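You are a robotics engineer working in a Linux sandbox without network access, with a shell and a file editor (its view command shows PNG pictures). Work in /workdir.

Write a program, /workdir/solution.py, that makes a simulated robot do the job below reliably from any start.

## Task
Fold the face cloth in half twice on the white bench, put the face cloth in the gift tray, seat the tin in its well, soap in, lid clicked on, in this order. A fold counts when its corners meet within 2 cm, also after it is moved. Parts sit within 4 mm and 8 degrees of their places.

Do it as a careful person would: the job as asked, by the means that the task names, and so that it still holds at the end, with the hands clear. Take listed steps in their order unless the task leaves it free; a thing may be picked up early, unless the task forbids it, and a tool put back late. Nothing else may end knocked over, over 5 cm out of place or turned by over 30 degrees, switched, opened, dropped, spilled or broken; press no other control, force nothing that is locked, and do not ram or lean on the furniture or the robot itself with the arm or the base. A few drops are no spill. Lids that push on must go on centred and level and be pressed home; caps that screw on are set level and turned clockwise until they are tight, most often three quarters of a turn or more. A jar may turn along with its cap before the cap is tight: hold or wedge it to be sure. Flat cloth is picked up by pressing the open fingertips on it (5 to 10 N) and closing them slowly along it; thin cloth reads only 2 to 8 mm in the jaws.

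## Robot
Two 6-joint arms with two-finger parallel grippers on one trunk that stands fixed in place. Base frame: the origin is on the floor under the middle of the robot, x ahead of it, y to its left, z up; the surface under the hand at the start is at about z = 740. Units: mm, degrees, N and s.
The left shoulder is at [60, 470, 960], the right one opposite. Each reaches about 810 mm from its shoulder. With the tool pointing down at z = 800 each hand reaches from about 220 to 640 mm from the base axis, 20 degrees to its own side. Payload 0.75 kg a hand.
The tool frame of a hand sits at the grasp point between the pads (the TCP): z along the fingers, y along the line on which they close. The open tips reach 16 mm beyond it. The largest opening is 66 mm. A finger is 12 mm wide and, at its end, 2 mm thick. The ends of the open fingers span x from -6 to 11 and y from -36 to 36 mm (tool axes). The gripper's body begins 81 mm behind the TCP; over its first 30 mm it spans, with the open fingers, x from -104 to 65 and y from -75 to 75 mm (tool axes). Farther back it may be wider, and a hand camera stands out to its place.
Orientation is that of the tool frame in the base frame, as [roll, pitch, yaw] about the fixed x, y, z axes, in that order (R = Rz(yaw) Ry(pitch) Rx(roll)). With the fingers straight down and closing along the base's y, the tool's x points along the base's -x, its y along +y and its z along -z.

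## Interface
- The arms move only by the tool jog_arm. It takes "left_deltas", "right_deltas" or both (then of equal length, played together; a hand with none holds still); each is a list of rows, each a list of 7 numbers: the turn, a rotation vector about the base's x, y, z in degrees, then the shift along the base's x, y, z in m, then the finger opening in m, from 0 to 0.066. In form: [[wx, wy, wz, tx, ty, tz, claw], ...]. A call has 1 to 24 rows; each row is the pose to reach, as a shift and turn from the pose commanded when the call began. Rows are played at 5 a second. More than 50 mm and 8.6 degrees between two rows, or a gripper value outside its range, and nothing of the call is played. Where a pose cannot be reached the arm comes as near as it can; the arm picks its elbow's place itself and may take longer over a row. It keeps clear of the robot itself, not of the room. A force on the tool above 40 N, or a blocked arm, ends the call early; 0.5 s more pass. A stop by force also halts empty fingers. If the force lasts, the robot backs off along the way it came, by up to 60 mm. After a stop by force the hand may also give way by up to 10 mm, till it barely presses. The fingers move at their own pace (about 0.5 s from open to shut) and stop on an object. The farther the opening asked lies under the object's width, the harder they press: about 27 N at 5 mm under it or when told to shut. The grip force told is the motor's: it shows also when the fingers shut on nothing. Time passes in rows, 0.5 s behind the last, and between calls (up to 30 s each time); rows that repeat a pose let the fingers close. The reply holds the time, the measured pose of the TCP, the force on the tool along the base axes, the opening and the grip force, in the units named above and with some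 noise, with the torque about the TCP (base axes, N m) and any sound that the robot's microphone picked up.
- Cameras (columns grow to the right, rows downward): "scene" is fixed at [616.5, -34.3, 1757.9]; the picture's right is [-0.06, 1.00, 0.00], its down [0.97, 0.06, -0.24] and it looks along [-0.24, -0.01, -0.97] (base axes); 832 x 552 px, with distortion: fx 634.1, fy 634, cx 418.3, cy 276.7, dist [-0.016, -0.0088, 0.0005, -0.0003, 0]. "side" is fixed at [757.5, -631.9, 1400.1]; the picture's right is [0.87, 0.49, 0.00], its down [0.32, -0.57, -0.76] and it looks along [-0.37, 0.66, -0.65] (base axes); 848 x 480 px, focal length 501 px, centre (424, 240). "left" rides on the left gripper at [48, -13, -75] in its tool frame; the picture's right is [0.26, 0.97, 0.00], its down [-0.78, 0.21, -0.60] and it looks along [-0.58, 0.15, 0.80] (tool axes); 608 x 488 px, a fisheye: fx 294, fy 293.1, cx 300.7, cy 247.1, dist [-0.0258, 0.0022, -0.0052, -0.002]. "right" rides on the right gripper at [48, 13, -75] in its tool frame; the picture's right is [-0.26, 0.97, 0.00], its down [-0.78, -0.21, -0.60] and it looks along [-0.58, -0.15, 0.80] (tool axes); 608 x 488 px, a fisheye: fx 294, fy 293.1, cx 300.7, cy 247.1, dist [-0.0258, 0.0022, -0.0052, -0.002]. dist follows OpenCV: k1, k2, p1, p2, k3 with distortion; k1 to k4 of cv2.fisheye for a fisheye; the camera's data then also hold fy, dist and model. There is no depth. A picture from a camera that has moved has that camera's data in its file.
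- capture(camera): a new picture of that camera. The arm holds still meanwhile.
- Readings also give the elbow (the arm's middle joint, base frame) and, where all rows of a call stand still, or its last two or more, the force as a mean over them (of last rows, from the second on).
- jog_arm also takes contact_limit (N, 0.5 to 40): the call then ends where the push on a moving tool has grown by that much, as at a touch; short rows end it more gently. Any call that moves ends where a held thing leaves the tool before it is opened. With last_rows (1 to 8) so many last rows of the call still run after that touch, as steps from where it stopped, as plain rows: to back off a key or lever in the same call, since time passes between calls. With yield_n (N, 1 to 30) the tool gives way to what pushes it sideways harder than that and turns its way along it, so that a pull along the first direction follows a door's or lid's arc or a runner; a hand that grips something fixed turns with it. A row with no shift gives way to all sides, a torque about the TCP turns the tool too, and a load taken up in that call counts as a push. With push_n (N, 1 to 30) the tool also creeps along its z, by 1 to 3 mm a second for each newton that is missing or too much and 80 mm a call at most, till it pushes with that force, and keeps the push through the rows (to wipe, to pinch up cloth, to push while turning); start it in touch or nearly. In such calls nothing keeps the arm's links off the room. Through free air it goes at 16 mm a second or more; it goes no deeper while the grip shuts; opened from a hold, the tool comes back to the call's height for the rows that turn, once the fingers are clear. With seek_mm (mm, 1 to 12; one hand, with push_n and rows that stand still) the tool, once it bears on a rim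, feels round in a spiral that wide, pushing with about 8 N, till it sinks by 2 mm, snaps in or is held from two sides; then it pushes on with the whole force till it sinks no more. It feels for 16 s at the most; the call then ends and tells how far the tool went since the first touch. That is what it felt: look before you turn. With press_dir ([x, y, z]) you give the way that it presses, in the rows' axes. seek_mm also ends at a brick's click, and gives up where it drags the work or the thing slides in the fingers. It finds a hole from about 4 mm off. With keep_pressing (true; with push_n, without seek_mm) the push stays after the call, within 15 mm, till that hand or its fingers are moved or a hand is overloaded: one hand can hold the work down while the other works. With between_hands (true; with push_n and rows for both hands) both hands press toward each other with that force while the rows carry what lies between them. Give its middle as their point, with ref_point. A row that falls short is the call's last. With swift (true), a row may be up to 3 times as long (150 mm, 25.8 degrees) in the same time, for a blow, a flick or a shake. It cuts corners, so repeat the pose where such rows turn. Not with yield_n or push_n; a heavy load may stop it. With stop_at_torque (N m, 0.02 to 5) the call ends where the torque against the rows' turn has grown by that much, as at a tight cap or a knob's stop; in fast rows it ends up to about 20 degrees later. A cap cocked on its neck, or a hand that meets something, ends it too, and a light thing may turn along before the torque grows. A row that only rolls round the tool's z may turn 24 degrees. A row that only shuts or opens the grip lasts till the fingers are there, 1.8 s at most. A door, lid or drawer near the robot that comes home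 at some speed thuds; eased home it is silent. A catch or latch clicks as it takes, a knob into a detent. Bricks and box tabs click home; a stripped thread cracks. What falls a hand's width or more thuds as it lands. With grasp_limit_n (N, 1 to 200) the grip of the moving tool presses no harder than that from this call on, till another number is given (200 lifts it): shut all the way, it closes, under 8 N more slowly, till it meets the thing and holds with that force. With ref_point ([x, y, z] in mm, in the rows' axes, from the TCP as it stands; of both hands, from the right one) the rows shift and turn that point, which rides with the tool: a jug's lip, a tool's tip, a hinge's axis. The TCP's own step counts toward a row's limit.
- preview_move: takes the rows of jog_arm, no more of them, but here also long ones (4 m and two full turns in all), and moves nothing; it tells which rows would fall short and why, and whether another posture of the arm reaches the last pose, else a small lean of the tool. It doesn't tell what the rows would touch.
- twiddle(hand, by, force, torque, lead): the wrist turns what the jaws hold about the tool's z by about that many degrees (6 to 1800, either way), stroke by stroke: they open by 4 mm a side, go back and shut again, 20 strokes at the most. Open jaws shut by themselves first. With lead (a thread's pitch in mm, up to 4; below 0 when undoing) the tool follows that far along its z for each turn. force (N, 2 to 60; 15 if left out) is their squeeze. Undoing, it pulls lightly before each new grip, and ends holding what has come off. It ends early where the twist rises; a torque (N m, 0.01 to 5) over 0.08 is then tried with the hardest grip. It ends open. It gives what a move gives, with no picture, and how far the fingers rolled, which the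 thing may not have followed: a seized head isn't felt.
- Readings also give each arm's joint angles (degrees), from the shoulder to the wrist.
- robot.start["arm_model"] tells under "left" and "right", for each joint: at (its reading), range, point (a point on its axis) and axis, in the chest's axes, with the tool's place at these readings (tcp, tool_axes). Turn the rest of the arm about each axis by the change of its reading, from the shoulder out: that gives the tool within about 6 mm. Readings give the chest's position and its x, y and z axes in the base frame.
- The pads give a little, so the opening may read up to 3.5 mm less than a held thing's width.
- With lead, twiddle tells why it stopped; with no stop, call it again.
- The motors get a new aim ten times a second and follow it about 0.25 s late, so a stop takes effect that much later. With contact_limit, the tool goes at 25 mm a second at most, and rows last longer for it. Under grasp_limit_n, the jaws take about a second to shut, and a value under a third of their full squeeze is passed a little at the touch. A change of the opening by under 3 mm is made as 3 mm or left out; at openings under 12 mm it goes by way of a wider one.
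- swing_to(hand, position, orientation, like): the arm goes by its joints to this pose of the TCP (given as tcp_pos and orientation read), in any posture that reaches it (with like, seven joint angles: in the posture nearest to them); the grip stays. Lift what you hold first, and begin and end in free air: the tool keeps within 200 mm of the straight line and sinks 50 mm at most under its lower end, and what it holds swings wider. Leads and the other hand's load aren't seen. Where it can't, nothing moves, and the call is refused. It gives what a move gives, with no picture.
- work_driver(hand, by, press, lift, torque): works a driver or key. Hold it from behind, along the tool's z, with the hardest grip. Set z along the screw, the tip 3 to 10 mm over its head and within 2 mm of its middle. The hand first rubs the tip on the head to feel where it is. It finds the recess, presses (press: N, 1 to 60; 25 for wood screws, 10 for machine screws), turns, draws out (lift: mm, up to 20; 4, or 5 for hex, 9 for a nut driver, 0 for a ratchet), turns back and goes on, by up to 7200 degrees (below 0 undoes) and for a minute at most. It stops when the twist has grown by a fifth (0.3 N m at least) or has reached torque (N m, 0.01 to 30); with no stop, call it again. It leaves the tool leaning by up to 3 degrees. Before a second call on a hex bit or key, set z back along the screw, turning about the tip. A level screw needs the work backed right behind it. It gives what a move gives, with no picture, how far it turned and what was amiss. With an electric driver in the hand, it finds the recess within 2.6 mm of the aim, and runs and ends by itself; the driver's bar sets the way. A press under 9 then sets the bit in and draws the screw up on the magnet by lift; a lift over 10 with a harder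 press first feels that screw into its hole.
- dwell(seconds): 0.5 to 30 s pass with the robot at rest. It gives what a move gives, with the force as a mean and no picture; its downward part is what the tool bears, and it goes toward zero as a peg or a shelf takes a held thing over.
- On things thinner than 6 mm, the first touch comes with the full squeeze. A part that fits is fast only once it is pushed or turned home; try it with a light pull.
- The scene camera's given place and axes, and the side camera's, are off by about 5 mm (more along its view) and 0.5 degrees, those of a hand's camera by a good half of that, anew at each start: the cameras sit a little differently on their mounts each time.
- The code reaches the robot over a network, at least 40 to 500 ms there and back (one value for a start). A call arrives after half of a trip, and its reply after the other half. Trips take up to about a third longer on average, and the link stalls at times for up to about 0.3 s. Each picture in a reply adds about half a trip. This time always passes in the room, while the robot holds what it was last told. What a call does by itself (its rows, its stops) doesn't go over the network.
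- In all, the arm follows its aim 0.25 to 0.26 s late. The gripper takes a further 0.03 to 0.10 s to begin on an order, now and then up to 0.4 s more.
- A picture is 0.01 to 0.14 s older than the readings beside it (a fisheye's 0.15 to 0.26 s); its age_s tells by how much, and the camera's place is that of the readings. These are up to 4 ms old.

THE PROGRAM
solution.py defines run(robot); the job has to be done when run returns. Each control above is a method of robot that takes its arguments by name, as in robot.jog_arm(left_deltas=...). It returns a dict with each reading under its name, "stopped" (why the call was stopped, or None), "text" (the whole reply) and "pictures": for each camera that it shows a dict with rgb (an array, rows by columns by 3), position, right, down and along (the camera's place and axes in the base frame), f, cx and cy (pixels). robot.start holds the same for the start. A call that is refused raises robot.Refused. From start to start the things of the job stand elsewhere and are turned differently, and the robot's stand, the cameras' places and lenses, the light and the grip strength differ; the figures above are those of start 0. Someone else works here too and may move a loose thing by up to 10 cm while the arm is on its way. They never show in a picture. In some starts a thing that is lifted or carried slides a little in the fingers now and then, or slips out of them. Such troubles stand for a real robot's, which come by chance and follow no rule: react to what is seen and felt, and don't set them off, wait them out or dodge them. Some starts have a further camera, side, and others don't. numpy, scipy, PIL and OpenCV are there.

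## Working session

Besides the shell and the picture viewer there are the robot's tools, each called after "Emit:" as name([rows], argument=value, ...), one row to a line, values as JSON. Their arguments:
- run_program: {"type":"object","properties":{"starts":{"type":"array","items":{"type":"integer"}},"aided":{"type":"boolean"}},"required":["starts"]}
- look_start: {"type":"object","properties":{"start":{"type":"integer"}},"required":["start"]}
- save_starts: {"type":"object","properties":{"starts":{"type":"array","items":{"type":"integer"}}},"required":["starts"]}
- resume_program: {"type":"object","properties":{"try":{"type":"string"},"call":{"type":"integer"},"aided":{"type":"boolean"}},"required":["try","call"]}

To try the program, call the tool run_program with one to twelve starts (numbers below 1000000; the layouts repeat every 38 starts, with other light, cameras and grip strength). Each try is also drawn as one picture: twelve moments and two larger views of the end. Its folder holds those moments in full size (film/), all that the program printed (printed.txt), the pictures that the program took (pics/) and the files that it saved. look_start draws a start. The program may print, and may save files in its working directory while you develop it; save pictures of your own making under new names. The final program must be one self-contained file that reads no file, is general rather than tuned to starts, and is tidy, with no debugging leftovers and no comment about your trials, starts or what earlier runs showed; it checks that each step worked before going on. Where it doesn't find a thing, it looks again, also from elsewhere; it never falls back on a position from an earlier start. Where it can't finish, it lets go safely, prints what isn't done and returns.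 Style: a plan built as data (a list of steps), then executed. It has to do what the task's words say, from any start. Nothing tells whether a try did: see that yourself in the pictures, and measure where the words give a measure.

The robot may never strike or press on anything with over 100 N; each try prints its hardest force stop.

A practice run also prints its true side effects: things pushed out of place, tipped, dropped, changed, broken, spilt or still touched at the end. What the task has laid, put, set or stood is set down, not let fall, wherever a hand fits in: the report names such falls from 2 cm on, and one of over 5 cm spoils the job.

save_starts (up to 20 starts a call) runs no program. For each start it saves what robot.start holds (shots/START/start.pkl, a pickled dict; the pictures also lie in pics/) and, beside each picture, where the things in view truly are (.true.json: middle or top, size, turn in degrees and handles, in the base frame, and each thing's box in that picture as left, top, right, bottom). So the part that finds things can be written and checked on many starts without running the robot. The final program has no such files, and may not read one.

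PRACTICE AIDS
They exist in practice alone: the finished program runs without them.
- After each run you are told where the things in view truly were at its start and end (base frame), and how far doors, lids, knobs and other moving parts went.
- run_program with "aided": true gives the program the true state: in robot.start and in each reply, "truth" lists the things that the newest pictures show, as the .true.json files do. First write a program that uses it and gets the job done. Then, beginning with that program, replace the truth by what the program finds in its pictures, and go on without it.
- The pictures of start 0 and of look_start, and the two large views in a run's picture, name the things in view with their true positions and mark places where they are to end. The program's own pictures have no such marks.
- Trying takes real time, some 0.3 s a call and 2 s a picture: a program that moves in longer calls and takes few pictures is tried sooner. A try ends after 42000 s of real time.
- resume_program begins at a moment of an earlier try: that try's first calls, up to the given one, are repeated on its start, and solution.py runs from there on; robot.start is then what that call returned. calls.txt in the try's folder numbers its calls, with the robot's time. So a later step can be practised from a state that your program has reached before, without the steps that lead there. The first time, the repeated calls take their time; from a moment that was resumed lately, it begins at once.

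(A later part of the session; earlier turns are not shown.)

```bash
cd /workdir && cat src/g_fold.py
```

```text
# ---------------------------------------------------------------- folding

P = dict(op1=40, out1=7, roll1=3, back1=35, low1=14, rel1=26, sweep1=5, side1=9, wide1=10, op2=50, out2=8, roll2=6, gx2=71, back2=40, shift2=-4, low2=22, rel2=30, sweep2=5,
         phi=0, d3=25, push3=3, skew3=0, lean3=0, lay=0)
CLOTH, LAYER = 302.0, 4.5
ARC = ((136, 94), (96, 87), (60, 68), (32, 41), (12, 16), (0, 0))   # how far short of its goal and above it a hem travels
LAYING = [((110, 200), (100, 140), (65, 92), (28, 50), (8, 20), (0, 4)), ((115, 200), (112, 125), (88, 80), (64, 52), (40, 30), (18, 16), (0, 6))]   # the same for the folded cloth's corner


def edge_point(outline, point, outward):
    """Where the outline ends in that direction, on the line through the point."""
    band = outline[np.abs((outline - point) @ np.cross(UP, outward)) < 6]
    return level(point + outward * np.max((band - point) @ outward), BENCH) if len(band) else level(point, BENCH)


def reaching(arm, point, azimuth, least=0, roll=0.0):
    """The most upright pose within reach that has the fingertips on the point."""
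    def pose(lean):
        return tool_pose(point, azimuth, lean, roll, FINGERTIPS)
    return pose(arm.least_lean(lambda lean: [pose(lean)], least))


def tilted_into_reach(arm, pose):
    """The pose tilted about its fingertips toward the shoulder, as far as the arm's length demands."""
    tips = place(pose, FINGERTIPS)
    axis = heading(arm.toward(tips) - 90)

    def tilted(angle):
        return nudged(pose, np.r_[0, 0, 0, axis * angle], tips)
    return tilted(arm.least_lean(lambda angle: [tilted(angle)]))


def folding_site(scene, outline):
    """The frame of the cloth's far left corner for folding: close to the left shoulder and clear of the other things."""
    near_edge, right_edge = bench_edges(scene, outline)
    things = clutter(scene)
    things = things[(things[:, 0] > near_edge + 20) & (things[:, 1] > outline[:, 1].mean())]
    for y in np.arange(max(70, right_edge + 322), right_edge + 305, -4):
        site = frame((max(near_edge + 148, 425), y, BENCH), turn(UP * P["phi"]))
        if np.sum(np.all(place(inverse(site), things)[:, :2] < (45, 16), 1)) < 4:
            break
    return site


def pinch(job, outline, grips, opening, layers, push=6):
    """Lowers the open fingers onto the cloth, presses and closes them along it."""
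    rig = job.rig
    rig.go({hand: [moved(pose, UP * (LAYER * layers + 16))]
            for hand, pose in grips.items()}, within=2, opening=opening, hold=1)
    if not all(still_lies(rig.look(hand), outline, pose[:3, 3]) for hand, pose in grips.items()):
        raise Trouble("the cloth has moved")
    for hand, pose in grips.items():
        arm, press = rig.arms[hand], dict(push_n=push, press_dir=[0, 0, -1])
        rig.follow({hand: [moved(arm.pose, UP * (pose[2, 3] + layers - arm.pose[2, 3]))]}, step=6)
        for _ in range(4):
            height = arm.pose[2, 3]
            rig.grip([hand], opening, 3, **press)
            if height - arm.pose[2, 3] < 2 and arm.force[2] > push - 1:
                break
        rig.jog({hand: [[0.0] * 6 + [share * opening / 1000] for share in (1, 0.8, 0.6, 0.4, 0)]}, grasp_limit_n=200, **press)


def lies_as(outline, length, breadth):
    """Whether the outline is about that of a rectangle of this size."""
    sides = sorted(cv2.minAreaRect(outline[:, :2].astype(np.float32))[1], reverse=True)
    note("size", sides, area_of(outline) / (length * breadth))
    return np.all(np.abs(np.subtract(sides, (length, breadth)) - 5) < 28) and area_of(outline) > 0.8 * length * breadth


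def cloth_is_halved(job):
    return lies_as(job.survey_cloth(6.0), CLOTH, CLOTH / 2)


def cloth_is_quartered(job):
    return lies_as(job.survey_cloth(10.0), CLOTH / 2, CLOTH / 2)


def cloth_is_in_tray(job):
    outline = job.survey_cloth(15.0)
    update_tray(job, job.scene)
    inside = np.abs(place(inverse(job.tray), outline)[:, :2] - (COMPARTMENT_X, 0)) < (DIVIDER_X - COMPARTMENT_X + 3, TRAY_HALF[1] - 3)
    return inside.all() and lies_as(outline, CLOTH / 2, CLOTH / 2)


def fold_away(job):
    """The first fold: both hands take the near corners, draw the cloth within reach and lay them on the far ones."""
    rig = job.rig
    outline = job.survey_cloth()
    corners = corners_of(outline)
    site = folding_site(job.scene, outline)
    across = unit(corners[0] - corners[1])
    azimuth = azimuth_of(across) - 90
    ahead, grips = heading(azimuth), {}
    for hand, corner in zip(HANDS, corners):
        point = edge_point(outline, corner - SIDE[hand] * across * 20, -ahead) + ahead * (P["op1"] / 2 - P["out1"])
        grips[hand] = reaching(rig.arms[hand], point, azimuth - 90 * SIDE[hand], 10, SIDE[hand] * P["roll1"])
    rig.follow({hand: [moved(grips[hand], UP * 110)] for hand in HANDS}, opening=P["op1"])
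    pinch(job, outline, grips, P["op1"], 1)
    span = (rig.left.tips - rig.right.tips) @ across + P["wide1"]
    offset = ((rig.left.tips + rig.right.tips) / 2 - corners[:2].mean(0)) @ across + P["side1"]
    rig.follow({hand: [moved(grips[hand], UP * 45)] for hand in HANDS}, step=15)
    probe(job, "lift1")

    def hem(middle, azimuth):
        return {hand: reaching(rig.arms[hand], middle + SIDE[hand] * heading(azimuth + 90) * span / 2,
                               azimuth - 90 * SIDE[hand], 10) for hand in HANDS}

    def both(stations):
        return {hand: [station[hand] for station in stations] for hand in HANDS}

    drawn = place(site, (-204, -CLOTH / 2, 125))
    rig.follow(both([hem(level(drawn + [35, 0, 0], BENCH + 30), P["phi"] / 2), hem(drawn, P["phi"])]), step=20, hold=1)
    far = corners_of(cloth_outline(rig.look("scene")), P["phi"])[2:]
    azimuth = azimuth_of(far[1] - far[0]) - 90
    ahead = heading(azimuth)
    goal = level(far.mean(0), BENCH + P["low1"]) - ahead * P["back1"] + heading(azimuth + 90) * offset
    probe(job, "drag", (far, site))
    arc = [hem(goal - ahead * back + UP * height, azimuth) for back, height in ARC]
    extra = {hand: np.interp(rig.arms[hand].width, [2.65, 2.95], [15, 0]) for hand in HANDS}
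    rig.go({hand: [moved(station[hand], ahead * extra[hand]) for station in arc] for hand in HANDS}, within=3, step=20, hold=1)
    slid = dict.fromkeys(HANDS, 0.0)
    for _ in range(4):
        ends = {hand: cloth_end(rig.look(hand), corner, ahead, -SIDE[hand] * np.arange(4, 30, 2)) or 0.0
                for hand, corner in zip(HANDS, far[::-1])}
        note("ends", ends, extra)
        if max(ends[hand] - slid[hand] for hand in HANDS) < 4:
            break
        slid = {hand: max(ends[hand], slid[hand]) for hand in HANDS}
        rig.go({hand: [moved(station[hand], ahead * (slid[hand] + extra[hand])) for station in arc[-2:]] for hand in HANDS},
               within=3, step=15, hold=1)
    probe(job, "down1", slid)
    rig.grip(HANDS, P["rel1"])
    rig.follow({hand: [moved(arc[-1][hand], ahead * (slid[hand] + extra[hand] + P["sweep1"]) + UP * 25), arc[-4][hand]]
                for hand in HANDS}, step=20)


def fold_across(job):
    """The second fold: the right hand takes the middle of the right edge and lays it on the left one."""
    rig, arm = job.rig, job.rig.right
    outline = job.survey_cloth(6.0)
    corners = corners_of(outline)
    probe(job, "fold1", corners)
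    across = unit(corners[3] - corners[2])
    azimuth = azimuth_of(across) - 90
    ahead = heading(azimuth)
    point = edge_point(outline, corners[2] - ahead * P["gx2"], -across) + across * (P["op2"] / 2 - P["out2"])
    grip = reaching(arm, point, azimuth, 0, P["roll2"])
    rig.follow({"right": [moved(grip, UP * 90)], "left": [job.aim("left", corners[3] - across * 10, 220, -15, 25)]}, opening=P["op2"])
    pinch(job, outline, {"right": grip}, P["op2"], 2, 7)
    offset = ahead * ((arm.tips - corners[2]) @ ahead + P["shift2"]) - across * P["back2"] + UP * P["low2"]
    rig.follow({"right": [moved(grip, UP * 35 + across * 20)]}, step=15)
    probe(job, "lift2")
    corner, stations = level(corners[3], BENCH), ((205, 55), (175, 78)) + ARC[:-2]
    rig.follow({"right": [reaching(arm, corner + offset - across * back + UP * height, azimuth) for back, height in stations]},
               step=20, hold=1)
    stations = ARC[-2:]
    for _ in range(3):
        view = rig.look("left")
        left = cloth_end(view, corner + UP * 3, across, np.arange(8, 30, 2)) or 0.0
        far = cloth_end(view, corner + UP * 6 + across * left, ahead, -np.arange(6, 22, 2)) or 0.0
        corner = corner + across * left + ahead * far
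        gap = corner + offset - arm.tips
        probe(job, "aim2", (corner, gap))
        if gap @ across < 4.5 and gap[2] > -15:
            break
        rig.follow({"right": [reaching(arm, corner + offset - across * back + UP * height, azimuth) for back, height in stations]},
                   step=15, hold=1)
        stations = ((0, 0),)
    probe(job, "down2")
    rig.grip(["right"], P["rel2"])
    rig.follow({"right": [reaching(arm, corner + offset + across * P["sweep2"] + UP * 25, azimuth),
                          reaching(arm, corner + offset + UP * 90 - across * 40, azimuth)]}, step=20)


def straddle(arm, corner, inward):
    """The pose whose open fingertips stand on the bench on either side of a corner, facing about that way."""
    choices = [(skew, lean, roll) for skew in (0, 5, 10, 15, 20, 25) for lean in range(0, 35, 2) for roll in (0, -1.5, -3)
               if skew >= P["skew3"] and lean >= P["lean3"]]
    for skew, lean, roll in sorted(choices, key=lambda each: 1.5 * each[0] + each[1] - 3 * each[2]):
        point = level(corner + heading(inward - skew) * (P["d3"] + 0.25 * lean), BENCH)
        pose = tool_pose(point, inward + skew, lean, -roll, FINGERTIPS)
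        if arm.reaches(pose, -8):
            note("straddle", skew, lean, roll)
            P["chosen"] = (skew, lean, roll)
            return pose
    raise Trouble("the cloth's open corner is out of reach")


def squeeze_corner(job):
    """The left hand squeezes all four layers together at the open corner. Returns its pose and the corner's frame."""
    rig, arm = job.rig, job.rig.left
    outline = job.survey_cloth(10.0)
    update_tray(job, job.scene)
    corners = corners_of(outline, P["phi"])
    probe(job, "fold2", corners)
    inward = azimuth_of(corners[1] - corners[3])
    corner = outer_corner(outline, inward + 180)
    grip = straddle(arm, corner, inward)
    rig.follow({"left": [tilted_into_reach(arm, moved(grip, UP * 110)), moved(grip, UP * 55)]}, step=40, opening=OPEN)
    for _ in range(3):
        rig.settle("left", moved(grip, UP * 34), within=1.5, tries=3)
        outline = cloth_outline(rig.look("left"), 10.0)
        if outline is None or np.linalg.norm(outer_corner(outline, inward + 180) - corner) > 25:
            raise Trouble("the cloth has moved")
        corner, before = outer_corner(outline, inward + 180), corner
        probe(job, "hover3", (corner, before))
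        grip = straddle(arm, corner, inward)
        if np.linalg.norm(corner - before) < 3:
            break
    rig.follow({"left": [moved(grip, UP * 1)]}, step=5, hold=1)
    for _ in range(4):
        height = arm.pose[2, 3]
        rig.press("left", P["push3"], [OPEN] * 3)
        if height - arm.pose[2, 3] < 1.5:
            break
    probe(job, "touch3", inward + 180)
    rig.press("left", P["push3"], [OPEN, 60, 55, 50, 45, 40, 34, 29, 24, 12, 0])
    probe(job, "pinch3")
    return grip, frame(level(corner, BENCH), turn(UP * inward))


def laying(arm, corner, hold):
    """The poses that let the hanging cloth down and draw it out, until its open corner has come to this frame."""
    return [tilted_into_reach(arm, corner @ frame((back, 0, height)) @ hold) for back, height in LAYING[P["lay"]]]


def carry_cloth(job):
    """Lifts the folded cloth by its open corner and lays it into the tray's compartment."""
    rig, arm = job.rig, job.rig.left
    grip, corner = squeeze_corner(job)
    hold = inverse(corner) @ grip
    lift = [tilted_into_reach(arm, corner @ frame((back, 0, height)) @ hold) for back, height in ((10, 50), (15, 200))]
    rig.follow({"left": lift[:1]}, step=15, hold=1)
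    probe(job, "lift3")
    job.way_down = {"left": laying(arm, corner, hold)}
    rig.follow({"left": lift[1:]}, step=15)
    for _ in range(4):
        place_in_tray = job.tray @ frame((COMPARTMENT_X, 0, TRAY_FLOOR), turn(UP * 45)) @ frame((-106, 0, 0))
        path = laying(arm, place_in_tray, hold)
        rig.follow({"left": [arm.raised_to(path[0][2, 3]), path[0]]}, step=22, hold=2)
        probe(job, "over3")
        if update_tray(job, rig.look("scene")) > 8:
            continue
        rig.follow({"left": path[1:]}, step=15, hold=2)
        probe(job, "down3", azimuth_of(place_in_tray[:3, 0]) + 180)
        if update_tray(job, rig.look("scene")) < 12:
            break
    else:
        raise Trouble("the tray keeps moving")
    job.way_down = {}
    rig.press("left", 3, [15, 24, 32, 41, 49, 58, OPEN, OPEN])
    probe(job, "open3")
    rig.follow({"left": [moved(arm.pose, UP * 30), tilted_into_reach(arm, moved(arm.pose, UP * 100))]}, step=15)
    probe(job, "carried", azimuth_of(place_in_tray[:3, 0]) + 180)
```

```bash
cd /workdir && cat src/h_pack.py src/y_plan.py
```

```text
# ---------------------------------------------------------------- packing the tin

CARRY_HEIGHT = 46.0   # of a part's foot above the bench


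def righting(pose):
    """The least turn that stands the pose's z axis upright."""
    return turn(unit(np.cross(pose[:3, 2], UP) + 1e-12) * tilt_of(pose))


def lean_of(pose):
    return 180 - tilt_of(pose)


def facing(pose):
    return azimuth_of(pose[:3, 1]) - 90


def hull_of(part, pose):
    ring = circle(part.radius + 1.5, 1.0, count=12).points
    return place(pose, np.vstack([ring, ring - UP * (part.height + 2)]))


def well_point(job, height):
    return level(place(job.tray, (WELL_X, 0, 0)), BENCH + height)


def well_azimuth(job):
    """The way the left hand faces at the well."""
    square = azimuth_of(job.tray[:3, 0]) + 90
    return square + np.clip(wrapped(job.rig.left.toward(well_point(job, 0)) - square), -45, 45)


def grasp_pose(part, pose, azimuth, lean):
    return frame(pose[:3, 3], righting(pose).T) @ tool_pose(-UP * part.depth, azimuth, lean, point=FINGERTIPS)


def holding(held, top, azimuth):
    """The tool pose that has the held part upright with its top at this point."""
    rotation = righting(held)
    rotation = turn(UP * (azimuth - facing(rotation))) @ rotation
    return frame(top - rotation @ held[:3, 3], rotation)


def best_azimuth(job, part, pose, lean, obstacles):
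    """The way to face a part that suits the arm's joints and leaves the fingers room."""
    arm = job.rig.left

    def merit(swing):
        grasp = grasp_pose(part, pose, arm.toward(pose[:3, 3]) + swing, lean)
        fingers = place(grasp, [(5, side * 37, z) for side in (-1, 1) for z in (16, 0)])
        room = np.linalg.norm(obstacles[:, None, :2] - fingers[:, :2], axis=2).min()
        return min(arm.margin([moved(grasp, UP * 90), grasp]), 18) + 2 * min(room, 14) - abs(swing) / 15

    return arm.toward(pose[:3, 3]) + max(range(-100, 101, 20), key=merit)


def likely_spots(job, part, scene):
    """Where the part may be: where it was let go, where the scene camera sees its like, and what a look along the bench shows."""
    if part.name in job.let_go_at:
        yield job.let_go_at.pop(part.name)
    for spot in spots(scene, part, Chart(BENCH + part.height + 3, 2.0), 5, 40):
        yield spot
    for y in np.arange(-140, 281, 140) + job.tray[1, 3]:
        target = np.array([job.near_edge + 90, y, BENCH + part.height + 3])
        job.rig.follow({"left": [job.aim("left", target, 190)]}, step=44, opening=OPEN, hold=2)
        yield from spots(job.rig.look("left"), part, Chart.around(target, 170, 1.5), 2, 40)


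def spot_part(job, part):
    """Finds a part from afar and makes sure of it from above. Returns its pose and the hand's azimuth and lean for it."""
    rig, arm = job.rig, job.rig.left
    job.park()
    scene = rig.look("scene")
    update_tray(job, scene)
    lean = 3 + arm.least_lean(lambda lean: [tool_pose(well_point(job, height), well_azimuth(job), lean, point=FINGERTIPS)
                                            for height in (15, 90)], 15)
    others = [spot for each in (SOAP, LID) if each is not part
              for spot in spots(scene, each, Chart(BENCH + each.height + 3, 2.0), 1)]
    walls = place(job.tray, np.vstack([edge.points for edge in tray_edges(UP)[5:]]))
    obstacles = np.vstack([walls] + [circle(LID.radius, 0).points + spot for spot in others])
    for spot in likely_spots(job, part, scene):
        note("spot", spot)
        if spot[0] < job.near_edge or any(np.linalg.norm((spot - other)[:2]) < 25 for other in others):
            continue
        above = moved(grasp_pose(part, frame(spot), best_azimuth(job, part, frame(spot), lean, obstacles), lean), UP * 85)
        if arm.margin([above]) < -20:
            continue
        rig.follow({"left": [above]}, step=44, opening=OPEN, hold=2)
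        fit = find_part(rig.look("left"), part, spot, 60)
        probe(job, "spot", (part.name, fit))
        if fit:
            return fit.pose, best_azimuth(job, part, fit.pose, lean, obstacles), lean
    raise Trouble("the %s was not found" % part.name)


def fetch(job, part):
    """Picks a part up with the lean that the hand needs at the well. Returns its pose in the tool frame."""
    rig, arm = job.rig, job.rig.left
    pose, azimuth, lean = spot_part(job, part)
    rig.follow({"left": [moved(grasp_pose(part, pose, azimuth, lean), UP * 65)]})
    for _ in range(3):
        rig.settle("left", moved(grasp_pose(part, pose, azimuth, lean), pose[:3, 2] * (part.depth + 9)), within=1.5, tries=3)
        fit = fit_part(rig.look("left"), part, pose, 0.7)
        probe(job, "hover", (part.name, fit))
        if fit.support < 0.5:
            raise Trouble("the %s has moved" % part.name)
        pose, before = fit.pose, pose
        if np.linalg.norm(pose[:3, 3] - before[:3, 3]) < 2.5:
            break
    grasp = grasp_pose(part, pose, azimuth, lean)
    rig.follow({"left": [grasp]}, step=6, hold=1)
    rig.grip(["left"], 0, grasp_limit_n=part.squeeze)
    probe(job, "gripped", (part.name, Fit(pose, 1, 1)))
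    if not holds(arm, part):
        raise Trouble("the %s was missed" % part.name)
    job.way_down = {"left": [moved(grasp, UP * CARRY_HEIGHT), grasp]}
    return inverse(arm.pose) @ pose


def holds(arm, part):
    return abs(arm.width + 1 - 2 * part.radius) < 5


def in_hand(job, view, part, held):
    """Where the part now sits in the fingers. The view is masked where the part covers it."""
    arm = job.rig.left
    for doubt in (0.6, 1.8):
        fit = fit_part(view, part, arm.pose @ held, doubt)
        probe(job, "held", (part.name, fit))
        if fit.support > 0.6 and holds(arm, part):
            view.hide(hull_of(part, fit.pose))
            return inverse(arm.pose) @ fit.pose
    raise Trouble("the %s has slipped" % part.name)


def sight_mouth(job, view, part):
    """The middle of the mouth that the part goes to, from a close view, or None if the tray is not where it was."""
    tray = fit_tray([view], job.tray, [4, 4, 1.5, 0.5, 0.5, 1.5], well_point(job, BLOCK_HEIGHT))
    mouth = fit_shape([view], part.mouth_edges, tray.pose @ frame((WELL_X, 0, part.mouth)), [0.7, 0.7, 0.3, 0.01, 0.01, 0.01], (5, 3, 2))
    probe(job, "well", (tray, mouth))
    if tray.support < 0.6 or mouth.support < 0.5:
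        return None
    job.tray = upright(tray.pose)
    return mouth.pose[:3, 3]


def bring_to_well(job, part, held):
    """Carries the part round the cloth and centres it just above the mouth. Returns the hold and the mouth's middle."""
    rig, arm = job.rig, job.rig.left
    height = BENCH + CARRY_HEIGHT + part.height
    rig.follow({"left": [holding(held, level(place(arm.pose, held[:3, 3]), height), facing(arm.pose))]}, step=14)
    for attempt in range(3):
        beside = holding(held, level(place(job.tray, (WELL_X - 20, -TRAY_HALF[1] - 40, 0)), height), well_azimuth(job))
        if attempt:
            rig.follow({"left": [beside]}, step=26, hold=1)
            update_tray(job, rig.look("scene"))
        above = holding(held, well_point(job, max(part.mouth + 24, CARRY_HEIGHT) + part.height), well_azimuth(job))
        if not arm.reaches(above, -6):
            raise Trouble("the well is out of reach with this hold")
        rig.follow({"left": [beside, above]}, step=26, hold=2)
        view = rig.look("left")
        held = in_hand(job, view, part, held)
        mouth = sight_mouth(job, view, part)
        for _ in range(3):
            if mouth is None:
                break
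            rig.settle("left", holding(held, mouth + UP * (part.height + 5), well_azimuth(job)), within=0.9)
            view = rig.look("left")
            held = in_hand(job, view, part, held)
            tray = fit_shape([view], tray_edges, job.tray, [2, 2, 1.5, 0.5, 0.5, 0.5], (8, 5, 3, 2), mouth)
            foot = arm.pose @ held @ frame(-UP * part.height)
            note("miss", foot[:3, 3] - mouth, tilt_of(foot), "tray", tray.support, place(tray.pose, (WELL_X, 0, part.mouth)) - mouth)
            if tray.support < 0.55 or np.linalg.norm(place(tray.pose, (WELL_X, 0, part.mouth)) - mouth) > 3.5:
                rig.follow({"left": [above]}, step=14)
                break
            if np.hypot(*(foot[:2, 3] - mouth[:2])) < 1.3 and tilt_of(foot) < 2.5:
                return held, mouth
    raise Trouble("the %s could not be centred" % part.name)


def lower(job, held, part, point):
    """Takes the held part's foot straight down to a point, and returns by how much it stays above that."""
    rig, arm = job.rig, job.rig.left
    rig.follow({"left": [holding(held, point + UP * part.height, facing(arm.pose))]}, step=3, hold=2)
    return place(arm.pose @ held, -UP * part.height)[2] - point[2]


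def let_go(job, part, held):
    rig, arm = job.rig, job.rig.left
    job.way_down, job.let_go_at[part.name] = {}, place(arm.pose, held[:3, 3])
    rig.grip(["left"], min(2 * part.radius + 7, OPEN), 3)
    probe(job, "opened", (part.name, None))
    rig.follow({"left": [moved(arm.pose, UP * 22)]}, step=7)


def view_well(job):
    """A close view of the well, and the pose that the top of the seated tin has in it."""
    rig = job.rig
    for _ in range(3):
        rig.follow({"left": [reaching(rig.left, well_point(job, 80), well_azimuth(job), 20)]}, opening=OPEN, hold=2)
        view = rig.look("left")
        tray = fit_tray([view], job.tray, [4, 4, 1.5, 0.5, 0.5, 1.5], well_point(job, BLOCK_HEIGHT))
        if tray.support > 0.55:
            return view, tray.pose @ frame((WELL_X, 0, TIN_TOP))
        job.park()
        update_tray(job, rig.look("scene"))
    raise Trouble("the well was not found")


def rim_in_place(view, seat):
    rim = fit_shape([view], rim_edges, seat, [1, 1, 2, 2, 2, 0.01], (6, 4, 3, 2))
    note("rim", rim.support, rim.pose[:3, 3] - seat[:3, 3], tilt_of(rim.pose))
    return rim.support > 0.6 and np.linalg.norm(rim.pose[:3, 3] - seat[:3, 3]) < 3.5 and tilt_of(rim.pose) < 5


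def lid_on_tin(job):
    """The lid's pose, and how far its top is from where it is when clicked on. None where it does not lie on the tin."""
    view, seat = view_well(job)
    fit = find_part(view, LID, place(seat, UP * LID_RISE), 20)
    probe(job, "seated", ("lid", fit))
    if fit is None or np.linalg.norm(fit.pose[:3, 3] - seat[:3, 3]) > 16:
        return None
    note("lid", fit.pose[:3, 3] - place(seat, UP * LID_RISE), tilt_of(fit.pose))
    return fit.pose, fit.pose[:3, 3] - place(seat, UP * LID_RISE)


def seat_tin(job):
    held = fetch(job, TIN)
    for _ in range(4):
        held, mouth = bring_to_well(job, TIN, held)
        short = lower(job, held, TIN, mouth - UP * (BLOCK_HEIGHT - TRAY_FLOOR + 1))
        note("short", short)
        if short > 4.5:
            job.rig.grip(["left"], 0, 6, push_n=8, press_dir=[0, 0, -1], seek_mm=4)
        if place(job.rig.left.pose @ held, -UP * TIN.height)[2] < mouth[2] - 6:
            return let_go(job, TIN, held)
    raise Trouble("the tin does not go into its well")


def tin_is_seated(job):
    return rim_in_place(*view_well(job))


def add_soap(job):
    """Sinks the soap into the tin until the fingertips are just above the rim, and lets it go."""
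    arm, held = job.rig.left, fetch(job, SOAP)
    for _ in range(4):
        held, mouth = bring_to_well(job, SOAP, held)
        depth = arm.tips[2] - place(arm.pose @ held, -UP * SOAP.height)[2] - 3
        short = lower(job, held, SOAP, mouth - UP * depth)
        note("short", short, depth)
        if short < depth - 4:
            return let_go(job, SOAP, held)
    raise Trouble("the soap does not go into the tin")


def soap_is_in(job):
    view, seat = view_well(job)
    found = spots(view, SOAP, Chart.around(seat[:3, 3], 60, 1.0), 1)
    return rim_in_place(view, seat) and any(np.linalg.norm(spot - seat[:3, 3]) < 8 for spot in found)


def set_lid(job):
    held, job.rig.sounds = fetch(job, LID), ""
    for _ in range(5):
        held, mouth = bring_to_well(job, LID, held)
        short = lower(job, held, LID, mouth - UP * 5)
        note("short", short)
        if short < 2.5:
            return let_go(job, LID, held)
    raise Trouble("the lid does not go over the rim")


def lid_is_set(job):
    return lid_on_tin(job) is not None


def click_lid(job):
    """Presses on the middle of the lid, harder and harder until it snaps. A lid that lies askew is only nudged level."""
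    rig, arm = job.rig, job.rig.left
    found = lid_on_tin(job)
    if found is None:
        raise Trouble("the lid is not on the tin")
    lid = found[0]
    touch = reaching(arm, lid[:3, 3] + UP * 5, well_azimuth(job), 12)
    rig.grip(["left"], 0, grasp_limit_n=200)
    rig.settle("left", touch, within=1.5)
    rig.follow({"left": [moved(touch, -UP * 6)]}, step=2)
    for force in (19, 26, 32) if tilt_of(lid) < 5 else (8,):
        rig.press("left", force, [0] * 12)
        note("press", force, rig.sounds)
        if "snap" in rig.sounds:
            break
    rig.press("left", 1, [0] * 8)
    rig.follow({"left": [moved(arm.pose, UP * 25)]}, step=7)


def lid_has_clicked(job):
    found = lid_on_tin(job)
    return found is not None and "snap" in job.rig.sounds and tilt_of(found[0]) < 5 and np.linalg.norm(found[1]) < 3.5


# ---------------------------------------------------------------- the plan

Step = namedtuple("Step", "name action check tries")

PLAN = [
    Step("get to know the left arm", calibrate_left, None, 4),
    Step("get to know the right arm", calibrate_right, None, 4),
    Step("fold the cloth once", fold_away, cloth_is_halved, 1),
    Step("fold the cloth a second time", fold_across, cloth_is_quartered, 1),
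    Step("lay the cloth in the tray", carry_cloth, cloth_is_in_tray, 1),
    Step("seat the tin in its well", seat_tin, tin_is_seated, 5),
    Step("put the soap in the tin", add_soap, soap_is_in, 5),
    Step("set the lid on the tin", set_lid, lid_is_set, 5),
    Step("click the lid on", click_lid, lid_has_clicked, 4),
]


def carry_out(job, step):
    """Tries a step until its check is passed, and tells whether it was."""
    for _ in range(step.tries):
        try:
            step.action(job)
            if step.check is None or step.check(job):
                return True
            print("%s: the result is not right" % step.name)
        except Trouble as trouble:
            print("%s: %s" % (step.name, trouble))
            job.let_go_safely()
    return False


def run(robot):
    job, to_do = Job(robot), list(PLAN)
    while to_do and carry_out(job, to_do[0]):
        to_do.pop(0)
    job.let_go_safely()
    print("Not done: %s." % "; ".join(step.name for step in to_do) if to_do else "All done.")
```

Emit:
run_program(starts=[76,78,79,80,81,85,88,89,92,97,102,107], aided=true)

```text
start 76: the program ran to its end; ended at 365 s after 183 calls; force stops 0; side effects: none; picture: runs/028_start76/film.png
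truly, at the start (base frame, mm): face cloth middle [528.0, -172.0, 743.0], its own corners [[333.0, -66.0, 743.0], [420.0, -355.0, 743.0], [713.0, -274.0, 743.0], [626.0, 15.0, 743.0]], 100% lying open; white bench top [680.0, 190.0, 740.0], turned -90.0 degrees; gift tray top [572.0, 248.0, 745.0], turned -95.0 degrees; gift tray middle [569.0, 210.0, 754.0], turned -95.0 degrees; soap tin middle [330.0, 313.0, 760.0], turned -129.0 degrees; round soap middle [366.0, 205.0, 758.0], turned 90.0 degrees; soap tin lid middle [318.0, 130.0, 752.0], turned -172.0 degrees; tin board middle [366.0, 205.0, 743.0], turned -90.0 degrees; folded yellow t-shirt middle [503.0, 556.0, 775.0], turned -89.0 degrees; folded yellow t-shirt middle [520.0, 561.0, 755.0], turned -91.0 degrees; shirt board middle [510.0, 560.0, 743.0], turned -90.0 degrees
truly, at the end (base frame, mm): face cloth middle [542.0, 292.0, 759.0], its own corners [[479.0, 358.0, 749.0], [478.0, 346.0, 755.0], [497.0, 355.0, 794.0], [483.0, 354.0, 747.0]], 25% lying open; white bench top [680.0, 190.0, 740.0], turned -90.0 degrees; gift tray top [572.0, 248.0, 745.0], turned -95.0 degrees; gift tray middle [568.0, 211.0, 754.0], turned -95.0 degrees; soap tin middle [557.0, 100.0, 759.0], turned -54.0 degrees; round soap middle [557.0, 100.0, 760.0], turned 27.0 degrees; soap tin lid middle [557.0, 100.0, 770.0], turned -66.0 degrees; tin board middle [366.0, 205.0, 743.0], turned -90.0 degrees
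f14 c37 put the soap in the tin: the soap has moved

start 78: the program ran to its end; ended at 354 s after 181 calls; force stops 0; side effects: none; picture: runs/028_start78/film.png
truly, at the start (base frame, mm): face cloth middle [535.0, -55.0, 743.0], its own corners [[354.0, 73.0, 743.0], [406.0, -224.0, 743.0], [706.0, -178.0, 743.0], [654.0, 119.0, 743.0]], 100% lying open; white bench top [680.0, 290.0, 740.0], turned -90.0 degrees; gift tray top [560.0, 337.0, 745.0], turned -95.0 degrees; gift tray middle [557.0, 300.0, 754.0], turned -95.0 degrees; soap tin middle [366.0, 395.0, 760.0], turned 90.0 degrees; round soap middle [366.0, 305.0, 758.0], turned 90.0 degrees; soap tin lid middle [340.0, 192.0, 752.0], turned 126.0 degrees; tin board middle [366.0, 305.0, 743.0], turned -90.0 degrees; folded yellow t-shirt middle [504.0, 656.0, 775.0], turned -89.0 degrees; folded yellow t-shirt middle [521.0, 661.0, 755.0], turned -91.0 degrees; shirt board middle [510.0, 660.0, 743.0], turned -90.0 degrees
truly, at the end (base frame, mm): face cloth middle [530.0, 377.0, 759.0], its own corners [[467.0, 447.0, 748.0], [467.0, 450.0, 753.0], [473.0, 455.0, 779.0], [465.0, 435.0, 747.0]], 25% lying open; white bench top [680.0, 290.0, 740.0], turned -90.0 degrees; gift tray top [559.0, 338.0, 745.0], turned -95.0 degrees; gift tray middle [555.0, 301.0, 754.0], turned -95.0 degrees; soap tin middle [544.0, 190.0, 759.0], turned 153.0 degrees; round soap middle [544.0, 189.0, 760.0], turned 28.0 degrees; soap tin lid middle [544.0, 190.0, 770.0], turned -159.0 degrees; tin board middle [366.0, 305.0, 743.0], turned -90.0 degrees
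f13 c16

start 79: the program ran to its end; ended at 498 s after 232 calls; force stops 0; side effects: none; picture: runs/028_start79/film.png
truly, at the start (base frame, mm): face cloth middle [547.0, -192.0, 743.0], its own corners [[358.0, -77.0, 743.0], [430.0, -370.0, 743.0], [726.0, -303.0, 743.0], [654.0, -10.0, 743.0]], 100% lying open; white bench top [680.0, 190.0, 740.0], turned -90.0 degrees; gift tray top [585.0, 233.0, 745.0], turned -105.0 degrees; gift tray middle [576.0, 197.0, 754.0], turned -105.0 degrees; soap tin middle [311.0, 336.0, 758.0], turned 29.0 degrees; round soap middle [366.0, 205.0, 758.0], turned 90.0 degrees; soap tin lid middle [332.0, 109.0, 752.0], turned -157.0 degrees; tin board middle [366.0, 205.0, 743.0], turned -90.0 degrees; folded yellow t-shirt middle [504.0, 556.0, 775.0], turned -89.0 degrees
truly, at the end (base frame, mm): face cloth middle [559.0, 282.0, 760.0], its own corners [[512.0, 361.0, 753.0], [511.0, 355.0, 758.0], [520.0, 368.0, 782.0], [512.0, 359.0, 748.0]], 23% lying open; white bench top [680.0, 190.0, 740.0], turned -90.0 degrees; gift tray top [585.0, 234.0, 745.0], turned -105.0 degrees; gift tray middle [575.0, 197.0, 754.0], turned -105.0 degrees; soap tin middle [545.0, 90.0, 759.0], turned 120.0 degrees; round soap middle [545.0, 92.0, 760.0], turned 175.0 degrees; soap tin lid middle [545.0, 90.0, 770.0], turned -90.0 degrees; tin board middle [365.0, 207.0, 743.0], turned -90.0 degrees
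f11 c14 set the lid on the tin: the well is out of reach with this hold

start 80: the program ran to its end; ended at 301 s after 178 calls; force stops 0; side effects: none; picture: runs/028_start80/film.png
truly, at the start (base frame, mm): face cloth middle [502.0, -126.0, 743.0], its own corners [[343.0, 29.0, 743.0], [348.0, -273.0, 743.0], [652.0, -274.0, 743.0], [647.0, 28.0, 743.0]], 100% lying open; white bench top [680.0, 290.0, 740.0], turned -90.0 degrees; gift tray top [564.0, 348.0, 745.0], turned -90.0 degrees; gift tray middle [564.0, 311.0, 754.0], turned -90.0 degrees; soap tin middle [352.0, 421.0, 760.0], turned 68.0 degrees; round soap middle [366.0, 305.0, 758.0], turned 90.0 degrees; soap tin lid middle [331.0, 190.0, 752.0], turned 15.0 degrees; tin board middle [366.0, 305.0, 743.0], turned -90.0 degrees; folded yellow t-shirt middle [503.0, 656.0, 775.0], turned -89.0 degrees; folded yellow t-shirt middle [520.0, 661.0, 755.0], turned -91.0 degrees; shirt board middle [510.0, 660.0, 743.0], turned -90.0 degrees
truly, at the end (base frame, mm): face cloth middle [530.0, 394.0, 761.0], its own corners [[462.0, 453.0, 748.0], [462.0, 450.0, 755.0], [458.0, 464.0, 780.0], [462.0, 430.0, 748.0]], 23% lying open; white bench top [680.0, 290.0, 740.0], turned -90.0 degrees; gift tray top [564.0, 348.0, 745.0], turned -90.0 degrees; gift tray middle [564.0, 311.0, 754.0], turned -90.0 degrees; soap tin middle [562.0, 199.0, 759.0], turned 131.0 degrees; round soap middle [561.0, 198.0, 760.0], turned 31.0 degrees; soap tin lid middle [562.0, 199.0, 770.0], turned 115.0 degrees; tin board middle [366.0, 305.0, 743.0], turned -90.0 degrees
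f13 c10

start 81: the program ran to its end; ended at 396 s after 202 calls; force stops 0; side effects: none; picture: runs/028_start81/film.png
truly, at the start (base frame, mm): face cloth middle [569.0, -114.0, 743.0], its own corners [[411.0, 41.0, 743.0], [414.0, -261.0, 743.0], [718.0, -263.0, 743.0], [714.0, 39.0, 743.0]], 100% lying open; white bench top [730.0, 290.0, 740.0], turned -90.0 degrees; gift tray top [622.0, 327.0, 745.0], turned -88.0 degrees; gift tray middle [623.0, 290.0, 754.0], turned -88.0 degrees; soap tin middle [409.0, 383.0, 760.0], turned 87.0 degrees; round soap middle [404.0, 293.0, 758.0], turned 87.0 degrees; soap tin lid middle [399.0, 203.0, 752.0], turned 87.0 degrees; tin board middle [404.0, 293.0, 743.0], turned -93.0 degrees; folded yellow t-shirt middle [553.0, 656.0, 775.0], turned -89.0 degrees; folded yellow t-shirt middle [570.0, 661.0, 755.0], turned -91.0 degrees; shirt board middle [560.0, 660.0, 743.0], turned -90.0 degrees
truly, at the end (base frame, mm): face cloth middle [580.0, 376.0, 764.0], its own corners [[519.0, 433.0, 751.0], [517.0, 426.0, 759.0], [506.0, 439.0, 792.0], [517.0, 426.0, 748.0]], 22% lying open; white bench top [730.0, 290.0, 740.0], turned -90.0 degrees; gift tray top [621.0, 330.0, 745.0], turned -89.0 degrees; gift tray middle [622.0, 293.0, 754.0], turned -89.0 degrees; soap tin middle [622.0, 181.0, 759.0], turned 136.0 degrees; round soap middle [621.0, 180.0, 760.0], turned 143.0 degrees; soap tin lid middle [622.0, 181.0, 770.0], turned 156.0 degrees; tin board middle [404.0, 293.0, 743.0], turned -93.0 degrees
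f8 c19 put the soap in the tin: the soap has moved

start 85: the program ran to its end; ended at 416 s after 194 calls; force stops 0; side effects: none; picture: runs/028_start85/film.png
truly, at the start (base frame, mm): face cloth middle [456.0, -69.0, 743.0], its own corners [[299.0, 87.0, 743.0], [300.0, -215.0, 743.0], [604.0, -219.0, 743.0], [602.0, 83.0, 743.0]], 100% lying open; white bench top [630.0, 290.0, 740.0], turned -90.0 degrees; gift tray top [520.0, 356.0, 745.0], turned -91.0 degrees; gift tray middle [519.0, 318.0, 754.0], turned -91.0 degrees; soap tin middle [289.0, 445.0, 759.0], turned -29.0 degrees; round soap middle [316.0, 305.0, 758.0], turned 90.0 degrees; soap tin lid middle [274.0, 185.0, 751.0], turned -123.0 degrees; tin board middle [316.0, 305.0, 743.0], turned -90.0 degrees; folded yellow t-shirt middle [453.0, 656.0, 775.0], turned -89.0 degrees; folded yellow t-shirt middle [470.0, 661.0, 755.0], turned -91.0 degrees; shirt board middle [460.0, 660.0, 743.0], turned -90.0 degrees
truly, at the end (base frame, mm): face cloth middle [501.0, 399.0, 764.0], its own corners [[420.0, 420.0, 747.0], [420.0, 425.0, 752.0], [423.0, 447.0, 751.0], [549.0, 444.0, 748.0]], 22% lying open; white bench top [630.0, 290.0, 740.0], turned -90.0 degrees; gift tray top [522.0, 355.0, 745.0], turned -91.0 degrees; gift tray middle [521.0, 317.0, 754.0], turned -91.0 degrees; soap tin middle [519.0, 207.0, 759.0], turned 22.0 degrees; round soap middle [519.0, 209.0, 760.0], turned 174.0 degrees; soap tin lid middle [519.0, 207.0, 770.0], turned -19.0 degrees; tin board middle [316.0, 305.0, 743.0], turned -90.0 degrees
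f17 c148

start 88: the program ran to its end; ended at 414 s after 202 calls; force stops 0; side effects: none; picture: runs/028_start88/film.png
truly, at the start (base frame, mm): face cloth middle [496.0, -126.0, 743.0], its own corners [[314.0, 1.0, 743.0], [368.0, -296.0, 743.0], [668.0, -248.0, 743.0], [614.0, 49.0, 743.0]], 100% lying open; white bench top [680.0, 240.0, 740.0], turned -90.0 degrees; gift tray top [584.0, 297.0, 745.0], turned -96.0 degrees; gift tray middle [580.0, 259.0, 754.0], turned -96.0 degrees; soap tin middle [366.0, 345.0, 760.0], turned 90.0 degrees; round soap middle [366.0, 255.0, 758.0], turned 90.0 degrees; soap tin lid middle [332.0, 175.0, 752.0], turned -69.0 degrees; tin board middle [366.0, 255.0, 743.0], turned -90.0 degrees; folded yellow t-shirt middle [503.0, 606.0, 775.0], turned -89.0 degrees; folded yellow t-shirt middle [520.0, 611.0, 755.0], turned -91.0 degrees; shirt board middle [510.0, 610.0, 743.0], turned -90.0 degrees
truly, at the end (base frame, mm): face cloth middle [553.0, 344.0, 761.0], its own corners [[495.0, 412.0, 757.0], [493.0, 411.0, 762.0], [505.0, 414.0, 794.0], [492.0, 406.0, 748.0]], 23% lying open; white bench top [680.0, 240.0, 740.0], turned -90.0 degrees; gift tray top [583.0, 297.0, 745.0], turned -96.0 degrees; gift tray middle [579.0, 260.0, 754.0], turned -96.0 degrees; soap tin middle [566.0, 149.0, 759.0], turned 163.0 degrees; round soap middle [564.0, 149.0, 760.0], turned 155.0 degrees; soap tin lid middle [566.0, 149.0, 770.0], turned 7.0 degrees; tin board middle [366.0, 255.0, 743.0], turned -90.0 degrees
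f17 c23

start 89: the program ran to its end; ended at 360 s after 187 calls; force stops 0; side effects: none; picture: runs/028_start89/film.png
truly, at the start (base frame, mm): face cloth middle [450.0, -85.0, 743.0], its own corners [[250.0, 11.0, 743.0], [351.0, -274.0, 743.0], [639.0, -177.0, 743.0], [538.0, 107.0, 743.0]], 100% lying open; white bench top [630.0, 290.0, 740.0], turned -90.0 degrees; gift tray top [539.0, 345.0, 745.0], turned -96.0 degrees; gift tray middle [534.0, 308.0, 754.0], turned -96.0 degrees; soap tin middle [283.0, 389.0, 760.0], turned 67.0 degrees; round soap middle [313.0, 312.0, 758.0], turned 89.0 degrees; soap tin lid middle [292.0, 196.0, 752.0], turned 141.0 degrees; tin board middle [313.0, 312.0, 743.0], turned -91.0 degrees; folded yellow t-shirt middle [454.0, 656.0, 775.0], turned -89.0 degrees; folded yellow t-shirt middle [471.0, 661.0, 755.0], turned -91.0 degrees; shirt board middle [460.0, 660.0, 743.0], turned -90.0 degrees
truly, at the end (base frame, mm): face cloth middle [523.0, 392.0, 762.0], its own corners [[456.0, 458.0, 748.0], [439.0, 452.0, 748.0], [441.0, 457.0, 751.0], [520.0, 451.0, 749.0]], 27% lying open; white bench top [630.0, 290.0, 740.0], turned -90.0 degrees; gift tray top [532.0, 345.0, 745.0], turned -95.0 degrees; gift tray middle [529.0, 308.0, 754.0], turned -95.0 degrees; soap tin middle [517.0, 197.0, 759.0], turned 136.0 degrees; round soap middle [516.0, 197.0, 760.0], turned 177.0 degrees; soap tin lid middle [517.0, 197.0, 770.0], turned -138.0 degrees; tin board middle [313.0, 312.0, 743.0], turned -91.0 degrees
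f16 c79 seat the tin in its well: move stopped: stopped in row 1 (left hand): the held thing left the tool; the commanded pose is now the measured one

start 92: the program ran to its end; ended at 323 s after 179 calls; force stops 0; side effects: none; picture: runs/028_start92/film.png
truly, at the start (base frame, mm): face cloth middle [510.0, -221.0, 743.0], its own corners [[323.0, -102.0, 743.0], [389.0, -397.0, 743.0], [687.0, -335.0, 743.0], [620.0, -41.0, 743.0]], 100% lying open; white bench top [680.0, 190.0, 740.0], turned -90.0 degrees; gift tray top [579.0, 231.0, 745.0], turned -102.0 degrees; gift tray middle [572.0, 195.0, 754.0], turned -102.0 degrees; soap tin middle [366.0, 295.0, 760.0], turned 90.0 degrees; round soap middle [366.0, 205.0, 758.0], turned 90.0 degrees; soap tin lid middle [317.0, 132.0, 751.0], turned 95.0 degrees; tin board middle [366.0, 205.0, 743.0], turned -90.0 degrees; folded yellow t-shirt middle [504.0, 556.0, 775.0], turned -89.0 degrees; folded yellow t-shirt middle [521.0, 561.0, 755.0], turned -91.0 degrees; shirt board middle [510.0, 560.0, 743.0], turned -90.0 degrees
truly, at the end (base frame, mm): face cloth middle [549.0, 279.0, 761.0], its own corners [[499.0, 355.0, 754.0], [498.0, 350.0, 762.0], [498.0, 364.0, 785.0], [499.0, 355.0, 748.0]], 23% lying open; white bench top [680.0, 190.0, 740.0], turned -90.0 degrees; gift tray top [578.0, 232.0, 745.0], turned -102.0 degrees; gift tray middle [570.0, 195.0, 754.0], turned -102.0 degrees; soap tin middle [546.0, 86.0, 759.0], turned 138.0 degrees; round soap middle [547.0, 88.0, 760.0], turned 153.0 degrees; soap tin lid middle [546.0, 86.0, 770.0], turned -169.0 degrees; tin board middle [366.0, 205.0, 743.0], turned -90.0 degrees
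f12 c19

start 97: the program ran to its end; ended at 350 s after 194 calls; force stops 0; side effects: none; picture: runs/028_start97/film.png
truly, at the start (base frame, mm): face cloth middle [504.0, -21.0, 743.0], its own corners [[371.0, 157.0, 743.0], [328.0, -142.0, 743.0], [628.0, -191.0, 743.0], [671.0, 108.0, 743.0]], 100% lying open; white bench top [680.0, 340.0, 740.0], turned -90.0 degrees; gift tray top [582.0, 378.0, 745.0], turned -105.0 degrees; gift tray middle [573.0, 342.0, 754.0], turned -105.0 degrees; soap tin middle [313.0, 426.0, 759.0], turned -143.0 degrees; round soap middle [361.0, 349.0, 758.0], turned 91.0 degrees; soap tin lid middle [307.0, 266.0, 751.0], turned -110.0 degrees; tin board middle [361.0, 349.0, 743.0], turned -89.0 degrees; folded yellow t-shirt middle [504.0, 706.0, 775.0], turned -89.0 degrees
truly, at the end (base frame, mm): face cloth middle [553.0, 404.0, 759.0], its own corners [[504.0, 481.0, 752.0], [503.0, 479.0, 758.0], [495.0, 490.0, 780.0], [505.0, 481.0, 747.0]], 26% lying open; white bench top [680.0, 340.0, 740.0], turned -90.0 degrees; gift tray top [582.0, 378.0, 745.0], turned -105.0 degrees; gift tray middle [573.0, 342.0, 754.0], turned -105.0 degrees; soap tin middle [543.0, 234.0, 759.0], turned -59.0 degrees; round soap middle [542.0, 233.0, 760.0], turned 134.0 degrees; soap tin lid middle [543.0, 234.0, 770.0], turned 1.0 degrees; tin board middle [361.0, 348.0, 743.0], turned -89.0 degrees
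f12 c16 put the soap in the tin: move stopped: stopped in row 3 (left hand): the held thing left the tool; the commanded pose is now the measured one
put the soap in the tin: the soap has moved

start 102: the program ran to its end; ended at 309 s after 187 calls; force stops 0; side effects: none; picture: runs/028_start102/film.png
truly, at the start (base frame, mm): face cloth middle [521.0, -64.0, 743.0], its own corners [[360.0, 88.0, 743.0], [369.0, -214.0, 743.0], [673.0, -210.0, 743.0], [663.0, 92.0, 743.0]], 100% lying open; white bench top [680.0, 290.0, 740.0], turned -90.0 degrees; gift tray top [568.0, 325.0, 745.0], turned -91.0 degrees; gift tray middle [567.0, 288.0, 754.0], turned -91.0 degrees; soap tin middle [337.0, 445.0, 760.0], turned -170.0 degrees; round soap middle [355.0, 335.0, 758.0], turned 90.0 degrees; soap tin lid middle [335.0, 206.0, 752.0], turned -51.0 degrees; tin board middle [355.0, 335.0, 743.0], turned -90.0 degrees; folded yellow t-shirt middle [504.0, 656.0, 775.0], turned -89.0 degrees; folded yellow t-shirt middle [521.0, 661.0, 755.0], turned -91.0 degrees; shirt board middle [510.0, 660.0, 743.0], turned -90.0 degrees
truly, at the end (base frame, mm): face cloth middle [529.0, 368.0, 761.0], its own corners [[451.0, 433.0, 772.0], [447.0, 427.0, 777.0], [462.0, 440.0, 781.0], [468.0, 424.0, 748.0]], 24% lying open; white bench top [680.0, 290.0, 740.0], turned -90.0 degrees; gift tray top [568.0, 325.0, 745.0], turned -91.0 degrees; gift tray middle [567.0, 288.0, 754.0], turned -91.0 degrees; soap tin middle [563.0, 176.0, 759.0], turned -136.0 degrees; round soap middle [562.0, 178.0, 760.0], turned 143.0 degrees; soap tin lid middle [563.0, 176.0, 770.0], turned -56.0 degrees; tin board middle [355.0, 335.0, 743.0],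 turned -90.0 degrees
f11 c16

start 107: the program ran to its end; ended at 341 s after 195 calls; force stops 0; side effects: none; picture: runs/028_start107/film.png
truly, at the start (base frame, mm): face cloth middle [434.0, -138.0, 743.0], its own corners [[293.0, 33.0, 743.0], [265.0, -268.0, 743.0], [566.0, -302.0, 743.0], [594.0, -1.0, 743.0]], 100% lying open; white bench top [630.0, 240.0, 740.0], turned -90.0 degrees; gift tray top [518.0, 281.0, 745.0], turned -93.0 degrees; gift tray middle [516.0, 243.0, 754.0], turned -93.0 degrees; soap tin middle [284.0, 339.0, 760.0], turned 95.0 degrees; round soap middle [307.0, 265.0, 758.0], turned 86.0 degrees; soap tin lid middle [301.0, 175.0, 752.0], turned 86.0 degrees; tin board middle [307.0, 265.0, 743.0], turned -94.0 degrees; folded yellow t-shirt middle [453.0, 606.0, 775.0], turned -89.0 degrees; folded yellow t-shirt middle [470.0, 611.0, 755.0], turned -91.0 degrees; shirt board middle [460.0, 610.0, 743.0], turned -90.0 degrees
truly, at the end (base frame, mm): face cloth middle [495.0, 321.0, 759.0], its own corners [[427.0, 391.0, 755.0], [428.0, 390.0, 761.0], [441.0, 390.0, 763.0], [432.0, 391.0, 748.0]], 25% lying open; white bench top [630.0, 240.0, 740.0], turned -90.0 degrees; gift tray top [517.0, 281.0, 745.0], turned -93.0 degrees; gift tray middle [515.0, 244.0, 754.0], turned -93.0 degrees; soap tin middle [507.0, 132.0, 759.0], turned 175.0 degrees; round soap middle [506.0, 132.0, 760.0], turned 161.0 degrees; soap tin lid middle [507.0, 132.0, 770.0], turned 169.0 degrees; tin board middle [307.0, 266.0, 743.0], turned -94.0 degrees
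f11 c18 put the soap in the tin: the soap has moved
```

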